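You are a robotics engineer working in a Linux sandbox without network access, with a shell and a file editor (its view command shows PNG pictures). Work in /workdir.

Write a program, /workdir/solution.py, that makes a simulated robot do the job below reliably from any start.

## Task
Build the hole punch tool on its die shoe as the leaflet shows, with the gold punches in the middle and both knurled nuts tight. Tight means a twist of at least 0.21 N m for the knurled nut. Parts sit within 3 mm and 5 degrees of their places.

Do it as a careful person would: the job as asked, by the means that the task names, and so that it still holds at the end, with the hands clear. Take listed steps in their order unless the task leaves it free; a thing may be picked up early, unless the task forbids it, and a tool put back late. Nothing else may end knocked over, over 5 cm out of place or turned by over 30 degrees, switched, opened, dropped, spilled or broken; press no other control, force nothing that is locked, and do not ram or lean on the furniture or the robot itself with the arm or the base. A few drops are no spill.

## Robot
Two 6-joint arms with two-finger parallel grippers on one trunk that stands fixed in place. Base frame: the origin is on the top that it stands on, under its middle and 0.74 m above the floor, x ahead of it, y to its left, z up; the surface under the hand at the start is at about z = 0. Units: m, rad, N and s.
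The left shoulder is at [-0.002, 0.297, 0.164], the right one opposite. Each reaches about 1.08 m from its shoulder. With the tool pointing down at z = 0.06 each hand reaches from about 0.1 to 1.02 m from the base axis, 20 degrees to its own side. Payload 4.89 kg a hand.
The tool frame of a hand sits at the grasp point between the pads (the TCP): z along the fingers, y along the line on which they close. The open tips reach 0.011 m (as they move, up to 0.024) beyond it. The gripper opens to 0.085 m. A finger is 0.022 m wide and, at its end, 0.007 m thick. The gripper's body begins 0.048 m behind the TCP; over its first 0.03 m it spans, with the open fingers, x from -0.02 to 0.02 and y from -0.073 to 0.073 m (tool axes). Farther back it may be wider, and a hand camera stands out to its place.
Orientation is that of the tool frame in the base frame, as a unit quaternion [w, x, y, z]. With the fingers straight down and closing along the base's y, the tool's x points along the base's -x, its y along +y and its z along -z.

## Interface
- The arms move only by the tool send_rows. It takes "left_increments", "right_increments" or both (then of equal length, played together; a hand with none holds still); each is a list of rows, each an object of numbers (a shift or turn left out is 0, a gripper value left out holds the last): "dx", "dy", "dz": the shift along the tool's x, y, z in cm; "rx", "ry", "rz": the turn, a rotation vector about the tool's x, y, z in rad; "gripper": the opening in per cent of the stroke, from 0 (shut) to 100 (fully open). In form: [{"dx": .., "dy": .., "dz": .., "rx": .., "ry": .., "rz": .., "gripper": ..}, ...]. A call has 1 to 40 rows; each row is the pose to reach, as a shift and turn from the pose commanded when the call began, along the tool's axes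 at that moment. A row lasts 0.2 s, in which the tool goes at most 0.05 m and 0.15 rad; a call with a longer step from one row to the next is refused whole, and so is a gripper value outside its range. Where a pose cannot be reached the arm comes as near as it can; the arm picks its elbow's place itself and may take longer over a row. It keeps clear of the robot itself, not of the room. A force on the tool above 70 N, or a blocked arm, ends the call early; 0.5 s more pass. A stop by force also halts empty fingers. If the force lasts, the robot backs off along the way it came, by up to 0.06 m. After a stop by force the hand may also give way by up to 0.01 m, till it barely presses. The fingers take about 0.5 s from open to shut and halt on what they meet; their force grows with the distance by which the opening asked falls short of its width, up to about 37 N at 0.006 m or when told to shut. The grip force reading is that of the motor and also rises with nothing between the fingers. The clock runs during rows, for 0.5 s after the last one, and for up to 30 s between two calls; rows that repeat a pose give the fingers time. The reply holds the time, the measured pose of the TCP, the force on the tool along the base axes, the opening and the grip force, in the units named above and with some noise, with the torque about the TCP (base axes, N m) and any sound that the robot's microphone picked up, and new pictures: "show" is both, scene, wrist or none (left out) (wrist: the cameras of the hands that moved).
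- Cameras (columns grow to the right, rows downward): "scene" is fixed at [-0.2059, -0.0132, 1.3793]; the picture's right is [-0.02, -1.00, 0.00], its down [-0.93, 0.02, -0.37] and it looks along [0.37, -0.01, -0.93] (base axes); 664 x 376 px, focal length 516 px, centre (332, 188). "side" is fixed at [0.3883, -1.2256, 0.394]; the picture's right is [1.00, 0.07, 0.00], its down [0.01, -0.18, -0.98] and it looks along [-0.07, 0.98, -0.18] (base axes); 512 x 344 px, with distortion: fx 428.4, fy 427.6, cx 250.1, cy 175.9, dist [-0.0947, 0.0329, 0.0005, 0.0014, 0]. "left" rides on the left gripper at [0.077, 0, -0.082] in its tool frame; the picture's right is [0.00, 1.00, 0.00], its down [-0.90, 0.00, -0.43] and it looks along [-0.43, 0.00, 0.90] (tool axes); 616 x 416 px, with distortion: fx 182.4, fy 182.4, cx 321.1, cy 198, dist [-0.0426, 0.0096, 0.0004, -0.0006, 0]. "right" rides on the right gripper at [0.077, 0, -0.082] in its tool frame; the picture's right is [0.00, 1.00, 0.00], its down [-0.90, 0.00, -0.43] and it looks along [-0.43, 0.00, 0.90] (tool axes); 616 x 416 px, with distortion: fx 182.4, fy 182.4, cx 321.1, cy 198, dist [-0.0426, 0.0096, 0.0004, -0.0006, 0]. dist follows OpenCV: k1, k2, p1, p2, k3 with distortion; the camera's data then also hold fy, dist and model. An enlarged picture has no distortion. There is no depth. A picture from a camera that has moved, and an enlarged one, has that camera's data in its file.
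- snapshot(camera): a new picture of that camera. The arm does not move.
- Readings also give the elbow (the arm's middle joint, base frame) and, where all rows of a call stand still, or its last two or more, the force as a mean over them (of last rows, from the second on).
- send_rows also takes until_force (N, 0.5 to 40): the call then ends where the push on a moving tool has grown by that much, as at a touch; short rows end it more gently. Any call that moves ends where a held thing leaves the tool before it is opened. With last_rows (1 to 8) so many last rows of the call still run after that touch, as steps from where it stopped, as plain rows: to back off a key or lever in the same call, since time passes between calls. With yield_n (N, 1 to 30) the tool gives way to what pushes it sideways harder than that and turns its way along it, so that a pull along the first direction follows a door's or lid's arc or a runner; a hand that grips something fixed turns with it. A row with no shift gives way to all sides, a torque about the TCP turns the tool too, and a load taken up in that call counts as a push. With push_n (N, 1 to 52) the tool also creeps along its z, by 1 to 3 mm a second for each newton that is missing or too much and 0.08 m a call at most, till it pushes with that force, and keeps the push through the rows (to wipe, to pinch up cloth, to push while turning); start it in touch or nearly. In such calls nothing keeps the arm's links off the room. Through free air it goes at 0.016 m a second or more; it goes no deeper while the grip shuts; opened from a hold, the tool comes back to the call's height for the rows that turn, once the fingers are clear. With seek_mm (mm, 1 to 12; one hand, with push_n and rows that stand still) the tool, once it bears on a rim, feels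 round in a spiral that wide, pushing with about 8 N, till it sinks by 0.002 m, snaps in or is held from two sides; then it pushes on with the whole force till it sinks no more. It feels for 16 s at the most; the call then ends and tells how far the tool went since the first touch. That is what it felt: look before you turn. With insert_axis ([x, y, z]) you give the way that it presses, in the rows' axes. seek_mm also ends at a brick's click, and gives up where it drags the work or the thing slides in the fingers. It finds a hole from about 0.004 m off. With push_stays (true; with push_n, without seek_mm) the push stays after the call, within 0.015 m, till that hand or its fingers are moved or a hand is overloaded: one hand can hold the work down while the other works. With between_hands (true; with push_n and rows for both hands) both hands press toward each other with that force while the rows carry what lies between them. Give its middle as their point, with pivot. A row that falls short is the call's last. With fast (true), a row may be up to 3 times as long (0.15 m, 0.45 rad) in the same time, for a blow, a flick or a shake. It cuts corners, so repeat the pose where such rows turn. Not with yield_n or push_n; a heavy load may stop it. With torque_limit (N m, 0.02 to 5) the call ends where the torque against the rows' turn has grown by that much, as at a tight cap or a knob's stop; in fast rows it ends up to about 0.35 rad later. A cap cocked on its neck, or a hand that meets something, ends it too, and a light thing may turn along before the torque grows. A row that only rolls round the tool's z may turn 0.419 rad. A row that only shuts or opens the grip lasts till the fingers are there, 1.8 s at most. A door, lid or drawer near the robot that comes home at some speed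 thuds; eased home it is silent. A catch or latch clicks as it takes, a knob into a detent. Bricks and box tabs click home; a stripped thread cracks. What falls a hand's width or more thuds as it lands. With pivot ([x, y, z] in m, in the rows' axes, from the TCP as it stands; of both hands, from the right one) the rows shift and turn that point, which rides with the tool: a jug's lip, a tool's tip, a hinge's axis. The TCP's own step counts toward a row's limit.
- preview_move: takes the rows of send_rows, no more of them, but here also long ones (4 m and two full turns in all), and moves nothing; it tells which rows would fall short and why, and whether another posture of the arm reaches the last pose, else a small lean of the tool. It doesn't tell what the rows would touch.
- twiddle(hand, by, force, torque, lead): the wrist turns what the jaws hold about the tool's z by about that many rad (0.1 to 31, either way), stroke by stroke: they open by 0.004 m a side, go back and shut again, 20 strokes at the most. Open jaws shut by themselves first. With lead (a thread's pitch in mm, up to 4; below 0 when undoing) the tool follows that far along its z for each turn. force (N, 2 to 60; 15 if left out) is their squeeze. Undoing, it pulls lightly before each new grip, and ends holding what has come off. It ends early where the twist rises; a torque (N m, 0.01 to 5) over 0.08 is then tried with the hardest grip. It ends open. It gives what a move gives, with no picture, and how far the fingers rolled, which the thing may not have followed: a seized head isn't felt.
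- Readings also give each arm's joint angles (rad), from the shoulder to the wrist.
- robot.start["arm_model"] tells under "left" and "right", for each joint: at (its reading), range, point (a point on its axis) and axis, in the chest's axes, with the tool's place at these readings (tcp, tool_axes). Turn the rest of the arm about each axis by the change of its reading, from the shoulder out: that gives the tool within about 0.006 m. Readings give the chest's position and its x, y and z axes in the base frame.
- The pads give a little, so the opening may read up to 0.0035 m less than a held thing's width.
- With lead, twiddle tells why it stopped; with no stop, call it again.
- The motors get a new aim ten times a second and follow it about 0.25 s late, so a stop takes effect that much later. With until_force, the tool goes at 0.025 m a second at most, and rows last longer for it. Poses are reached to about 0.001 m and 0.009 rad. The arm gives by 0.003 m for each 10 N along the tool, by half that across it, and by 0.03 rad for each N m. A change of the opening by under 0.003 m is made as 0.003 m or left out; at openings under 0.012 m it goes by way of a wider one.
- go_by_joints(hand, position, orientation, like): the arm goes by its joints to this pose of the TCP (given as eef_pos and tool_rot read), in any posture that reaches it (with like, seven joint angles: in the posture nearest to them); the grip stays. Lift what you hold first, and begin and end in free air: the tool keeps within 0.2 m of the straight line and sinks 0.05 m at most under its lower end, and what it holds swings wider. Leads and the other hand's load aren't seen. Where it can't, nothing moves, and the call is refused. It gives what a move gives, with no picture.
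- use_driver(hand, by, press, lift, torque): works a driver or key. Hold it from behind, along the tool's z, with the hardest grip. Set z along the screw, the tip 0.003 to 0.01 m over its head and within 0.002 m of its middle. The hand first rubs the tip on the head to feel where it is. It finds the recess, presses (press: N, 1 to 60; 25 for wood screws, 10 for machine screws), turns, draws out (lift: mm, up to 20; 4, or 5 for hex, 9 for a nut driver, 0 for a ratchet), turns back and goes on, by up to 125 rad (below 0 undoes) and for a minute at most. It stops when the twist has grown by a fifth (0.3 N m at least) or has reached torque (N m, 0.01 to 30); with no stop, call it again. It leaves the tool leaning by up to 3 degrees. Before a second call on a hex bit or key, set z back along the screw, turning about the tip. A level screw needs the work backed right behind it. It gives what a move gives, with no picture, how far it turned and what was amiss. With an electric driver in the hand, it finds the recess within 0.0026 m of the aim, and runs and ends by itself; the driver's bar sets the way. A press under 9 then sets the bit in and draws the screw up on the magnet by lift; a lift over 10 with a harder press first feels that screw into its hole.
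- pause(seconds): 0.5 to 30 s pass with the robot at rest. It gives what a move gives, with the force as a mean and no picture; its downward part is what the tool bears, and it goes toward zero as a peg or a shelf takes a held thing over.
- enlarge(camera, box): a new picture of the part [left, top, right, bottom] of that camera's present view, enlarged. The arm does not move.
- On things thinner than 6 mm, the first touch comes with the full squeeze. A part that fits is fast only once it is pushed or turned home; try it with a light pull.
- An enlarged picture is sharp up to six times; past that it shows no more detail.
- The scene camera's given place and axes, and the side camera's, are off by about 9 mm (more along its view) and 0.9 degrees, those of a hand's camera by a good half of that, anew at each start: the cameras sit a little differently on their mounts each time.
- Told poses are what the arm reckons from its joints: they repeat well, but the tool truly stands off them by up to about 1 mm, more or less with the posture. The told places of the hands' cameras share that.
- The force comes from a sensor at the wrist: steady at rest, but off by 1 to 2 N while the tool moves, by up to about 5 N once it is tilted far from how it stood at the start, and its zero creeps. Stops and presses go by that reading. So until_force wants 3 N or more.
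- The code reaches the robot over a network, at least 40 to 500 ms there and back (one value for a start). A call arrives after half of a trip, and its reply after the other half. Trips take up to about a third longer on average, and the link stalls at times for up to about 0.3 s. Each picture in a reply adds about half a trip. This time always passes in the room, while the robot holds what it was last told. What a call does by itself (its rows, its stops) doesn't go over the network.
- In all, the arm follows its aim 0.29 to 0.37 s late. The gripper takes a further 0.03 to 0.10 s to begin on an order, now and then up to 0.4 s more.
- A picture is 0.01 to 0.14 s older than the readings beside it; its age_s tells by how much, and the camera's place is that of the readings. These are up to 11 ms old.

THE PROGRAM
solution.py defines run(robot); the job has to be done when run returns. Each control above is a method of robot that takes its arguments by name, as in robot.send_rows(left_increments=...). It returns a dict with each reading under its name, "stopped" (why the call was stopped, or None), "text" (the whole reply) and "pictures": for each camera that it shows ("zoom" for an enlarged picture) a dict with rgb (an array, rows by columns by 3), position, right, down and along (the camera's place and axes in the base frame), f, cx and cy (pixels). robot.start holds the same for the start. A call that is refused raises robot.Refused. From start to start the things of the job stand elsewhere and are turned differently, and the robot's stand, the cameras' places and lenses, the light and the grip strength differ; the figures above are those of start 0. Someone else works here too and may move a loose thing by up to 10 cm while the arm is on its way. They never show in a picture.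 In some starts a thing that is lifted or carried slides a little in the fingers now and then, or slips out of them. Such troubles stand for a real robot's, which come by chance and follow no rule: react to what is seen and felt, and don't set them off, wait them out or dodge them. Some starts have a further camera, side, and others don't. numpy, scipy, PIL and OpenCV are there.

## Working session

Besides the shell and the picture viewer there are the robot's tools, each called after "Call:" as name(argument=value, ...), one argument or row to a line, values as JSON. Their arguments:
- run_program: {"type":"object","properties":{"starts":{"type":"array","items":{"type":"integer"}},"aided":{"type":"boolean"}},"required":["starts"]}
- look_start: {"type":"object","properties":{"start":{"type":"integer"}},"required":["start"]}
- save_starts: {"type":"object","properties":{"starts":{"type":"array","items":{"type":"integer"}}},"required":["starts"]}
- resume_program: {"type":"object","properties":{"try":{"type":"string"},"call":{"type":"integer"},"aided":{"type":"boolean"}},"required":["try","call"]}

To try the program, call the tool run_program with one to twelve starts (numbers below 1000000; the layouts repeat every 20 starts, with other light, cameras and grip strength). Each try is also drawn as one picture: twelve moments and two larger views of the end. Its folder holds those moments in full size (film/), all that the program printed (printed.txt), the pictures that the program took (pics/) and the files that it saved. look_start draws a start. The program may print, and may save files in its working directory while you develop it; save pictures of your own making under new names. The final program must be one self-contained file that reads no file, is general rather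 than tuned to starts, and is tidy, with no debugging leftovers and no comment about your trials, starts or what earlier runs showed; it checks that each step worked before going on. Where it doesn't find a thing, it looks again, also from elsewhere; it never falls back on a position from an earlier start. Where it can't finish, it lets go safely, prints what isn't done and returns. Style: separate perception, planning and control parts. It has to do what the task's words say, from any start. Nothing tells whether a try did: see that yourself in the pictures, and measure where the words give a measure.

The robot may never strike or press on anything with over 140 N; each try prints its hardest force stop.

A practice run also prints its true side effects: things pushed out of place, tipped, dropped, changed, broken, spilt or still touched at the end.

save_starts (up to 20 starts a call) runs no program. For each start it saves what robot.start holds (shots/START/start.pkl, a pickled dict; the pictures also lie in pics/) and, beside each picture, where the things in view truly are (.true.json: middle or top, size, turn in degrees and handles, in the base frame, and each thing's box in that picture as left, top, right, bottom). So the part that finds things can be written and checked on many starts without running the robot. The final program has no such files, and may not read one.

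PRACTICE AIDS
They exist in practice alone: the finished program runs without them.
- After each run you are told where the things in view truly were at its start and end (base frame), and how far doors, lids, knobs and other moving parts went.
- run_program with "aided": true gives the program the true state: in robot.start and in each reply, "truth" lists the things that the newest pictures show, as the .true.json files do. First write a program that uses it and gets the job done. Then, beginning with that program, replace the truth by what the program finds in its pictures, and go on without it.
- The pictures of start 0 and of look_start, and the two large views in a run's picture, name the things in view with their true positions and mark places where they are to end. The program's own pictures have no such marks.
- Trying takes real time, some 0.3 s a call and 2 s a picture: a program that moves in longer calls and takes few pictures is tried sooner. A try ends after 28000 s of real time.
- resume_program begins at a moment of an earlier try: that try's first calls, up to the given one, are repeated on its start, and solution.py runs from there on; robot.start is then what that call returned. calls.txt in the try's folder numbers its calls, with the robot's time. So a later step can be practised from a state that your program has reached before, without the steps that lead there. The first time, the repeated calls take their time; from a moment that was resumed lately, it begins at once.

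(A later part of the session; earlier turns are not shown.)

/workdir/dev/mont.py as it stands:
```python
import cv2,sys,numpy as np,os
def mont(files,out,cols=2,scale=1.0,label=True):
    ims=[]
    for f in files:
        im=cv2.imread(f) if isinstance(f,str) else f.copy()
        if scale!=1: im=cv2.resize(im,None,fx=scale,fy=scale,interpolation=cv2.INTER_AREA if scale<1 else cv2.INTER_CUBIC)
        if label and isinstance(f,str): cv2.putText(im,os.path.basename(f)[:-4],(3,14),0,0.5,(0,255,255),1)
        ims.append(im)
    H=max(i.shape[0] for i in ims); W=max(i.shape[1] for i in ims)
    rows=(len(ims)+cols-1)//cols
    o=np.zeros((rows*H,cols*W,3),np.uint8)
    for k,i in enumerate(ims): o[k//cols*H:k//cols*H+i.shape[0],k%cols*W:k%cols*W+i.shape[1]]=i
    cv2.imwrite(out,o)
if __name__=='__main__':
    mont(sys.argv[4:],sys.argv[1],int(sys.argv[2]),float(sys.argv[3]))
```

```bash
cd /workdir; cat > dev/collect.py <<'EOF'
import numpy as np, pickle, cv2
from scipy.spatial.transform import Rotation
def tool_pose(p,yaw,lean=0.,side=0.):
    T=np.eye(4); T[:3,:3]=Rotation.from_euler('z',yaw).as_matrix()@np.diag([-1.,1,-1])@Rotation.from_euler('YX',[lean,side]).as_matrix(); T[:3,3]=p; return T
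def tool_angles(T):
    z,y,x=Rotation.from_matrix(T[:3,:3]@np.diag([-1.,1,-1])).as_euler('ZYX'); return np.array([z,y,-x])
CAM=np.array([0.0768,0,-0.0814])
class Arm:
    def __init__(s,robot,h,log): s.r=robot; s.h=h; s.last=robot.start; s.log=log
    @property
    def T(s):
        r=s.last;h=s.h;T=np.eye(4); q=r[h+'_tool_rot']; T[:3,:3]=Rotation.from_quat([q[1],q[2],q[3],q[0]]).as_matrix(); T[:3,3]=r[h+'_eef_pos']; return T
    def go(s,T,grip=None):
        T0=s.T; a0,a1=tool_angles(T0),tool_angles(T)
        n=int(max(1,np.ceil(np.linalg.norm(T[:3,3]-T0[:3,3])/0.045),np.ceil(np.linalg.norm(a1-a0)/0.135)))
        rows=[]
        for i in list(range(1,n+1))+[n]:
            u=i/n; D=np.linalg.inv(T0)@tool_pose(T0[:3,3]*(1-u)+T[:3,3]*u,*(a0*(1-u)+a1*u))
            row=dict(zip(('dx','dy','dz','rx','ry','rz'),[float(v) for v in np.r_[D[:3,3]*100,Rotation.from_matrix(D[:3,:3]).as_rotvec()]]))
            if grip is not None: row['gripper']=grip
            rows.append(row)
        s.last=s.r.send_rows(**{s.h+'_increments':rows})
        e=np.linalg.norm(s.T[:3,3]-T[:3,3])
        if e>0.003: print('short',s.h,T[:3,3],e,s.last['stopped'])
    def shot(s,tag,box=None,pts=None,info=None):
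        if pts is not None:
            T=s.T; Q=(np.array(pts)-T[:3,3])@T[:3,:3]-CAM
            Q=Q@np.array([[0,-.9024,-.4309],[1,0,0],[0,-.4309,.9024]])
            uv=Q[:,:2]/Q[:,2:]*182.4+[321.1,198]; lo,hi=uv.min(0)-12,uv.max(0)+12
            c=(lo+hi)/2; w=max(hi[0]-lo[0],(hi[1]-lo[1])*616/416,616/5); box=[int(c[0]-w/2),int(c[1]-w/2*416/616),int(c[0]+w/2),int(c[1]+w/2*416/616)]
        r=s.r.enlarge(camera=s.h,box=box)
        s.log.append(dict(tag=tag,hand=s.h,pic=r['pictures']['zoom'],T=s.T,box=box,width=s.last[s.h+'_width'],info=info))
def corners(c,yaw,size):
    R=Rotation.from_euler('z',yaw).as_matrix()
    return [np.array(c)+R@(np.array(size)*[i,j,k]/2) for i in(-1,1) for j in(-1,1) for k in(-1,1)]
def run(robot):
    log=[]; L=Arm(robot,'left',log); R=Arm(robot,'right',log)
    truth={}
    def note():
        for t in robot.snapshot(camera='scene').get('truth',[])+robot.start['truth']: truth[(t['name'],tuple(t['centre']))]=t
    L.go(tool_pose([0.35,0.25,0.34],0)); R.go(tool_pose([0.35,-0.22,0.34],0))
    for a in (L,R):
        a.shot('survey',box=[136,0,506,250])
        for t in robot.snapshot(camera=a.h).get('truth',[]): truth[(t['name'],tuple(t['centre']))]=t
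    e=log[0]; p=e['pic']; im=cv2.GaussianBlur(p['rgb'].astype(np.float32),(0,0),1)
    im/=np.median(im.reshape(-1,3)[im.reshape(-1,3)[:,0]>im.reshape(-1,3)[:,2]*1.1],0)
    m=(im[...,1]>1.3*im[...,0])&(im[...,2]<1.35*im[...,1])
    v,u=np.nonzero(m|True); d=p['along']+np.outer((u-p['cx'])/p['f'],p['right'])+np.outer((v-p['cy'])/p['f'],p['down'])
    P=(p['position']+d*((0.02-p['position'][2])/d[:,2])[:,None]).reshape(*m.shape,3)
    m&=(abs(P[...,0]-0.33)<0.11)&(abs(P[...,1])<0.16)
    n,lab,st,_=cv2.connectedComponentsWithStats(m.astype(np.uint8)); k=1+st[1:,4].argmax()
    c=P[lab==k].mean(0); print('shoe',c)
    box=corners([c[0],c[1],0.01],np.pi/2,[0.19,0.1,0.02])
    for a,sg in ((L,1),(R,-1)):
        for yaw,off,h in ((0,(0,0),0.30),(-sg*1.57,(0,sg*0.06),0.32),(-sg*1.57,(0,sg*0.06),0.225),(0,(-0.01,0),0.225),(sg*1.57,(0,-sg*0.06),0.225)):
            T=tool_pose([0,0,0],yaw); T[:3,3]=[c[0]+off[0],c[1]+off[1],h]-T[:3,:3]@CAM
            a.go(T); a.shot('cal',pts=box)
        a.go(tool_pose([0.35,sg*0.2,0.17],0))
        for k,t in sorted(truth.items()):
            if t['name'] in('leaflet','parts board','punch block') or t['centre'][1]*sg<0: continue
            p=np.array(t['centre']); away=p[:2]-[0.06,sg*0.42]; lean=0; yaw=np.radians(t['yaw'])
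            if sg<0: yaw+=np.pi
            if np.hypot(*away)<0.27:
                lean=0.35
                if sg<0: yaw=np.arctan2(away[1],away[0])
            T=tool_pose([p[0],p[1],0.17],yaw,lean); a.go(T)
            T[2,3]=t['foot_top_z'][1]+0.07; a.go(T,grip=80)
            a.shot('hover',pts=corners(p,np.radians(t['yaw']),np.array(t['size'])+0.02),info=t)
            T[2,3]=0.17; a.go(T)
        a.go(tool_pose([0.36,sg*0.32,0.28],0))
    pickle.dump(dict(log=log,truth=truth,start={k:v for k,v in robot.start.items()}),open('log.pkl','wb'))
EOF
cp dev/collect.py solution.py; python3 - <<'EOF'
import sys; sys.path.insert(0,'/workdir/dev')
from collect import *
print(tool_angles(tool_pose([0,0,0],1.0,0.3,0.1)))
EOF
```

```text
[1.  0.3 0.1]
```

Call:
run_program(
  starts=[1,4,8,9,10,12,13,16],
  aided=true,
)

```text
start 1: the program ran to its end; ended at 120 s after 74 calls; force stops 0; side effects: none; picture: runs/007_start1/film.png
truly, at the start (base frame, m): black die plate middle [0.215, 0.185, 0.006], turned -106.0 degrees; silver guide plate middle [0.32, 0.259, 0.006], turned -99.0 degrees; blue head plate middle [0.486, 0.267, 0.005], turned -82.0 degrees; thin black punch middle [0.367, -0.165, 0.024], turned -89.0 degrees; thick gold punch middle [0.367, -0.237, 0.024], turned -89.0 degrees; thick gold punch middle [0.366, -0.129, 0.024], turned -89.0 degrees; thin black punch middle [0.367, -0.201, 0.024], turned -89.0 degrees; red die spring middle [0.244, -0.203, 0.023], turned -64.0 degrees; red die spring middle [0.276, -0.267, 0.023], turned -64.0 degrees; knurled nut middle [0.195, -0.227, 0.017], turned -64.0 degrees; knurled nut middle [0.227, -0.291, 0.017], turned -64.0 degrees; leaflet middle [0.586, -0.111, 0.133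], turned -91.0 degrees; punch block middle [0.367, -0.183, 0.015], turned -89.0 degrees
truly, at the end (base frame, m): black die plate middle [0.215, 0.185, 0.006], turned -106.0 degrees; silver guide plate middle [0.32, 0.259, 0.006], turned -99.0 degrees; blue head plate middle [0.486, 0.267, 0.005], turned -82.0 degrees; thin black punch middle [0.367, -0.165, 0.024], turned -89.0 degrees; thick gold punch middle [0.367, -0.237, 0.024], turned -89.0 degrees; thick gold punch middle [0.366, -0.129, 0.024], turned -89.0 degrees; thin black punch middle [0.367, -0.201, 0.024], turned -89.0 degrees; red die spring middle [0.244, -0.203, 0.023], turned -64.0 degrees; red die spring middle [0.276, -0.267, 0.023], turned -64.0 degrees; knurled nut middle [0.195, -0.227, 0.017], turned -64.0 degrees; knurled nut middle [0.227, -0.291, 0.017], turned -64.0 degrees; punch block middle [0.367, -0.183, 0.015], turned -89.0 degrees; parts board middle [0.237, -0.247, 0.011], turned -64.0 degrees; leaflet middle [0.586, -0.111, 0.133], turned -91.0 degrees
shoe [0.32228468 0.02585136 0.02      ]

start 4: the program ran to its end; ended at 103 s after 74 calls; force stops 0; side effects: none; picture: runs/007_start4/film.png
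truly, at the start (base frame, m): black die plate middle [0.199, 0.26, 0.006], turned -112.0 degrees; silver guide plate middle [0.282, 0.281, 0.006], turned -90.0 degrees; blue head plate middle [0.415, 0.193, 0.005], turned -72.0 degrees; thin black punch middle [0.309, -0.229, 0.024], turned -76.0 degrees; thick gold punch middle [0.327, -0.299, 0.024], turned -76.0 degrees; thick gold punch middle [0.3, -0.194, 0.024], turned -76.0 degrees; thin black punch middle [0.318, -0.264, 0.024], turned -76.0 degrees; red die spring middle [0.191, -0.134, 0.023], turned -68.0 degrees; red die spring middle [0.218, -0.201, 0.023], turned -68.0 degrees; knurled nut middle [0.141, -0.154, 0.017], turned -68.0 degrees; knurled nut middle [0.168, -0.221, 0.017], turned -68.0 degrees; leaflet middle [0.602, -0.064, 0.133], turned -95.0 degrees
truly, at the end (base frame, m): black die plate middle [0.199, 0.26, 0.006], turned -112.0 degrees; silver guide plate middle [0.282, 0.281, 0.006], turned -90.0 degrees; blue head plate middle [0.415, 0.193, 0.005], turned -72.0 degrees; thin black punch middle [0.309, -0.229, 0.024], turned -76.0 degrees; thick gold punch middle [0.327, -0.299, 0.024], turned -76.0 degrees; thick gold punch middle [0.3, -0.194, 0.024], turned -76.0 degrees; thin black punch middle [0.318, -0.264, 0.024], turned -76.0 degrees; red die spring middle [0.191, -0.134, 0.023], turned -68.0 degrees; red die spring middle [0.218, -0.201, 0.023], turned -68.0 degrees; knurled nut middle [0.141, -0.154, 0.017], turned -68.0 degrees; knurled nut middle [0.168, -0.221, 0.017], turned -68.0 degrees; punch block middle [0.314, -0.246, 0.015], turned -76.0 degrees; parts board middle [0.181, -0.177, 0.011], turned -68.0 degrees; leaflet middle [0.602, -0.064, 0.133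], turned -95.0 degrees
shoe [0.32950401 0.02593793 0.02      ]

start 8: the program ran to its end; ended at 97 s after 74 calls; force stops 0; side effects: none; picture: runs/007_start8/film.png
truly, at the start (base frame, m): black die plate middle [0.223, 0.171, 0.006], turned -118.0 degrees; silver guide plate middle [0.332, 0.239, 0.006], turned -85.0 degrees; blue head plate middle [0.4, 0.21, 0.005], turned -87.0 degrees; thin black punch middle [0.412, -0.198, 0.024], turned -115.0 degrees; thick gold punch middle [0.382, -0.263, 0.024], turned -115.0 degrees; thick gold punch middle [0.427, -0.165, 0.024], turned -115.0 degrees; thin black punch middle [0.397, -0.231, 0.024], turned -115.0 degrees; red die spring middle [0.208, -0.17, 0.023], turned -117.0 degrees; red die spring middle [0.176, -0.234, 0.023], turned -117.0 degrees; knurled nut middle [0.16, -0.145, 0.017], turned -117.0 degrees; knurled nut middle [0.127, -0.21, 0.017], turned -117.0 degrees; leaflet middle [0.608, 0.148, 0.133], turned -107.0 degrees; punch block middle [0.404, -0.214, 0.015], turned -115.0 degrees
truly, at the end (base frame, m): black die plate middle [0.223, 0.171, 0.006], turned -118.0 degrees; silver guide plate middle [0.332, 0.239, 0.006], turned -85.0 degrees; blue head plate middle [0.4, 0.21, 0.005], turned -87.0 degrees; thin black punch middle [0.412, -0.198, 0.024], turned -115.0 degrees; thick gold punch middle [0.382, -0.263, 0.024], turned -115.0 degrees; thick gold punch middle [0.427, -0.165, 0.024], turned -115.0 degrees; thin black punch middle [0.397, -0.231, 0.024], turned -115.0 degrees; red die spring middle [0.208, -0.17, 0.023], turned -117.0 degrees; red die spring middle [0.176, -0.234, 0.023], turned -117.0 degrees; knurled nut middle [0.16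, -0.145, 0.017], turned -117.0 degrees; knurled nut middle [0.127, -0.21, 0.017], turned -117.0 degrees; punch block middle [0.404, -0.214, 0.015], turned -115.0 degrees; leaflet middle [0.608, 0.148, 0.133], turned -107.0 degrees; parts board middle [0.169, -0.19, 0.011], turned -117.0 degrees
shoe [0.33046753 0.02015694 0.02      ]

start 9: the program ran to its end; ended at 122 s after 74 calls; force stops 0; side effects: none; picture: runs/007_start9/film.png
truly, at the start (base frame, m): black die plate middle [0.153, 0.186, 0.006], turned -108.0 degrees; silver guide plate middle [0.319, 0.229, 0.006], turned -61.0 degrees; blue head plate middle [0.445, 0.264, 0.005], turned -91.0 degrees; thin black punch middle [0.426, -0.166, 0.024], turned -80.0 degrees; thick gold punch middle [0.438, -0.237, 0.024], turned -80.0 degrees; thick gold punch middle [0.42, -0.13, 0.024], turned -80.0 degrees; thin black punch middle [0.432, -0.201, 0.024], turned -80.0 degrees; red die spring middle [0.283, -0.207, 0.023], turned -91.0 degrees; red die spring middle [0.282, -0.279, 0.023], turned -91.0 degrees; knurled nut middle [0.229, -0.206, 0.017], turned -91.0 degrees; knurled nut middle [0.228, -0.278, 0.017], turned -91.0 degrees; leaflet middle [0.611, 0.105, 0.133], turned -89.0 degrees
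truly, at the end (base frame, m): black die plate middle [0.153, 0.186, 0.006], turned -108.0 degrees; silver guide plate middle [0.319, 0.229, 0.006], turned -61.0 degrees; blue head plate middle [0.445, 0.264, 0.005], turned -91.0 degrees; thin black punch middle [0.426, -0.166, 0.024], turned -80.0 degrees; thick gold punch middle [0.438, -0.237, 0.024], turned -80.0 degrees; thick gold punch middle [0.42, -0.13, 0.024], turned -80.0 degrees; thin black punch middle [0.432, -0.201, 0.024], turned -80.0 degrees; red die spring middle [0.283, -0.207, 0.023], turned -91.0 degrees; red die spring middle [0.282, -0.279, 0.023], turned -91.0 degrees; knurled nut middle [0.229, -0.206, 0.017], turned -91.0 degrees; knurled nut middle [0.228, -0.278, 0.017], turned -91.0 degrees; parts board middle [0.257, -0.243, 0.011], turned -91.0 degrees; punch block middle [0.429, -0.184, 0.015], turned -80.0 degrees; leaflet middle [0.611, 0.105, 0.133], turned -89.0 degrees
shoe [0.32762627 0.02619664 0.02      ]

start 10: the program ran to its end; ended at 97 s after 74 calls; force stops 0; side effects: none; picture: runs/007_start10/film.png
truly, at the start (base frame, m): black die plate middle [0.177, 0.264, 0.006], turned -116.0 degrees; silver guide plate middle [0.307, 0.29, 0.006], turned -86.0 degrees; blue head plate middle [0.405, 0.243, 0.005], turned -83.0 degrees; thin black punch middle [0.465, -0.205, 0.024], turned -126.0 degrees; thick gold punch middle [0.422, -0.263, 0.024], turned -126.0 degrees; thick gold punch middle [0.486, -0.176, 0.024], turned -126.0 degrees; thin black punch middle [0.444, -0.234, 0.024], turned -126.0 degrees; red die spring middle [0.227, -0.072, 0.023], turned -72.0 degrees; red die spring middle [0.249, -0.14, 0.023], turned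 -72.0 degrees; knurled nut middle [0.176, -0.089, 0.017], turned -72.0 degrees; knurled nut middle [0.198, -0.157, 0.017], turned -72.0 degrees; leaflet middle [0.594, 0.108, 0.133], turned -99.0 degrees; punch block middle [0.454, -0.219, 0.015], turned -126.0 degrees
truly, at the end (base frame, m): black die plate middle [0.177, 0.264, 0.006], turned -116.0 degrees; silver guide plate middle [0.307, 0.29, 0.006], turned -86.0 degrees; blue head plate middle [0.405, 0.243, 0.005], turned -83.0 degrees; thin black punch middle [0.465, -0.205, 0.024], turned -126.0 degrees; thick gold punch middle [0.422, -0.263, 0.024], turned -126.0 degrees; thick gold punch middle [0.486, -0.176, 0.024], turned -126.0 degrees; thin black punch middle [0.444, -0.234, 0.024], turned -126.0 degrees; red die spring middle [0.227, -0.072, 0.023], turned -72.0 degrees; red die spring middle [0.249, -0.14, 0.023], turned -72.0 degrees; knurled nut middle [0.176, -0.089, 0.017], turned -72.0 degrees; knurled nut middle [0.198, -0.157, 0.017], turned -72.0 degrees; punch block middle [0.454, -0.219, 0.015], turned -126.0 degrees; leaflet middle [0.594, 0.108, 0.133], turned -99.0 degrees; parts board middle [0.214, -0.114, 0.011], turned -72.0 degrees
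shoe [0.32535063 0.01404902 0.02      ]

start 12: the program ran to its end; ended at 99 s after 74 calls; force stops 0; side effects: none; picture: runs/007_start12/film.png
truly, at the start (base frame, m): black die plate middle [0.234, 0.162, 0.006], turned -68.0 degrees; silver guide plate middle [0.336, 0.245, 0.006], turned -78.0 degrees; blue head plate middle [0.435, 0.257, 0.005], turned -78.0 degrees; thin black punch middle [0.401, -0.106, 0.024], turned -117.0 degrees; thick gold punch middle [0.369, -0.17, 0.024], turned -117.0 degrees; thick gold punch middle [0.417, -0.074, 0.024], turned -117.0 degrees; thin black punch middle [0.385, -0.138, 0.024], turned -117.0 degrees; red die spring middle [0.249, -0.156, 0.023], turned -110.0 degrees; red die spring middle [0.224, -0.223, 0.023], turned -110.0 degrees; knurled nut middle [0.199, -0.137, 0.017], turned -110.0 degrees; knurled nut middle [0.174, -0.205, 0.017], turned -110.0 degrees; leaflet middle [0.607, -0.073, 0.133], turned -85.0 degrees; punch block middle [0.393, -0.122, 0.015], turned -117.0 degrees
truly, at the end (base frame, m): black die plate middle [0.234, 0.162, 0.006], turned -68.0 degrees; silver guide plate middle [0.336, 0.245, 0.006], turned -78.0 degrees; blue head plate middle [0.435, 0.257, 0.005], turned -78.0 degrees; thin black punch middle [0.401, -0.106, 0.024], turned -117.0 degrees; thick gold punch middle [0.369, -0.17, 0.024], turned -117.0 degrees; thick gold punch middle [0.417, -0.074, 0.024], turned -117.0 degrees; thin black punch middle [0.385, -0.138, 0.024], turned -117.0 degrees; red die spring middle [0.249, -0.156, 0.023], turned -110.0 degrees; red die spring middle [0.224, -0.223, 0.023], turned -110.0 degrees; knurled nut middle [0.199, -0.137, 0.017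], turned -110.0 degrees; knurled nut middle [0.174, -0.205, 0.017], turned -110.0 degrees; punch block middle [0.393, -0.122, 0.015], turned -117.0 degrees; parts board middle [0.212, -0.18, 0.011], turned -110.0 degrees; leaflet middle [0.607, -0.073, 0.133], turned -85.0 degrees
shoe [0.33055162 0.01577292 0.02      ]

start 13: the program ran to its end; ended at 117 s after 74 calls; force stops 0; side effects: none; picture: runs/007_start13/film.png
truly, at the start (base frame, m): black die plate middle [0.151, 0.194, 0.006], turned -90.0 degrees; silver guide plate middle [0.317, 0.229, 0.006], turned -106.0 degrees; blue head plate middle [0.435, 0.251, 0.005], turned -95.0 degrees; thin black punch middle [0.316, -0.204, 0.024], turned -71.0 degrees; thick gold punch middle [0.339, -0.272, 0.024], turned -71.0 degrees; thick gold punch middle [0.304, -0.17, 0.024], turned -71.0 degrees; thin black punch middle [0.327, -0.238, 0.024], turned -71.0 degrees; red die spring middle [0.212, -0.091, 0.023], turned -118.0 degrees; red die spring middle [0.178, -0.155, 0.023], turned -118.0 degrees; knurled nut middle [0.164, -0.066, 0.017], turned -118.0 degrees; knurled nut middle [0.131, -0.13, 0.017], turned -118.0 degrees; punch block middle [0.322, -0.221, 0.015], turned -71.0 degrees; leaflet middle [0.624, -0.059, 0.133], turned -81.0 degrees
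truly, at the end (base frame, m): black die plate middle [0.151, 0.194, 0.006], turned -90.0 degrees; silver guide plate middle [0.317, 0.229, 0.006], turned -106.0 degrees; blue head plate middle [0.435, 0.251, 0.005], turned -95.0 degrees; thin black punch middle [0.316, -0.204, 0.024], turned -71.0 degrees; thick gold punch middle [0.339, -0.272, 0.024], turned -71.0 degrees; thick gold punch middle [0.304, -0.17, 0.024], turned -71.0 degrees; thin black punch middle [0.327, -0.238, 0.024], turned -71.0 degrees; red die spring middle [0.212, -0.091, 0.023], turned -118.0 degrees; red die spring middle [0.178, -0.155, 0.023], turned -118.0 degrees; knurled nut middle [0.164, -0.066, 0.017], turned -118.0 degrees; knurled nut middle [0.131, -0.13, 0.017], turned -118.0 degrees; punch block middle [0.322, -0.221, 0.015], turned -71.0 degrees; parts board middle [0.172, -0.111, 0.011], turned -118.0 degrees; leaflet middle [0.624, -0.059, 0.133], turned -81.0 degrees
shoe [0.31924845 0.02332168 0.02      ]

start 16: the program ran to its end; ended at 100 s after 74 calls; force stops 0; side effects: none; picture: runs/007_start16/film.png
truly, at the start (base frame, m): black die plate middle [0.15, 0.176, 0.006], turned -76.0 degrees; silver guide plate middle [0.338, 0.289, 0.006], turned -82.0 degrees; blue head plate middle [0.514, 0.24, 0.005], turned -102.0 degrees; thin black punch middle [0.348, -0.197, 0.024], turned -115.0 degrees; thick gold punch middle [0.318, -0.263, 0.024], turned -115.0 degrees; thick gold punch middle [0.363, -0.165, 0.024], turned -115.0 degrees; thin black punch middle [0.333, -0.23, 0.024], turned -115.0 degrees; red die spring middle [0.231, -0.17, 0.023], turned -111.0 degrees; red die spring middle [0.205, -0.237, 0.023],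 turned -111.0 degrees; knurled nut middle [0.18, -0.15, 0.017], turned -111.0 degrees; knurled nut middle [0.154, -0.218, 0.017], turned -111.0 degrees; leaflet middle [0.613, -0.091, 0.133], turned -76.0 degrees; punch block middle [0.341, -0.214, 0.015], turned -115.0 degrees
truly, at the end (base frame, m): black die plate middle [0.15, 0.176, 0.006], turned -76.0 degrees; silver guide plate middle [0.338, 0.289, 0.006], turned -82.0 degrees; blue head plate middle [0.514, 0.24, 0.005], turned -102.0 degrees; thin black punch middle [0.348, -0.197, 0.024], turned -115.0 degrees; thick gold punch middle [0.318, -0.263, 0.024], turned -115.0 degrees; thick gold punch middle [0.363, -0.165, 0.024], turned -115.0 degrees; thin black punch middle [0.333, -0.23, 0.024], turned -115.0 degrees; red die spring middle [0.231, -0.17, 0.023], turned -111.0 degrees; red die spring middle [0.205, -0.237, 0.023], turned -111.0 degrees; knurled nut middle [0.18, -0.15, 0.017], turned -111.0 degrees; knurled nut middle [0.154, -0.218, 0.017], turned -111.0 degrees; punch block middle [0.341, -0.214, 0.015], turned -115.0 degrees; parts board middle [0.194, -0.194, 0.011], turned -111.0 degrees; leaflet middle [0.613, -0.091, 0.133], turned -76.0 degrees
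shoe [0.32624741 0.02463166 0.02      ]
```

```bash
cd /workdir
python3 - <<'EOF'
import pickle,sys,glob,numpy as np
sys.path.insert(0,'dev')
from mont import mont
S=[1,4,8,9,10,12,13,16]
D={s:pickle.load(open(f'runs/007_start{s}/log.pkl','rb')) for s in S}
mont([e['pic']['rgb'][:,:,::-1] for s in S for e in D[s]['log'] if e['tag']=='survey'],'pics/a.png',4,0.62)
mont([e['pic']['rgb'][:,:,::-1] for s in (4,9,16) for e in [e for e in D[s]['log'] if e['tag']=='hover']+[D[s]['log'][3]]],'pics/b.png',6,0.42)
EOF
```

```text
(no output)
```

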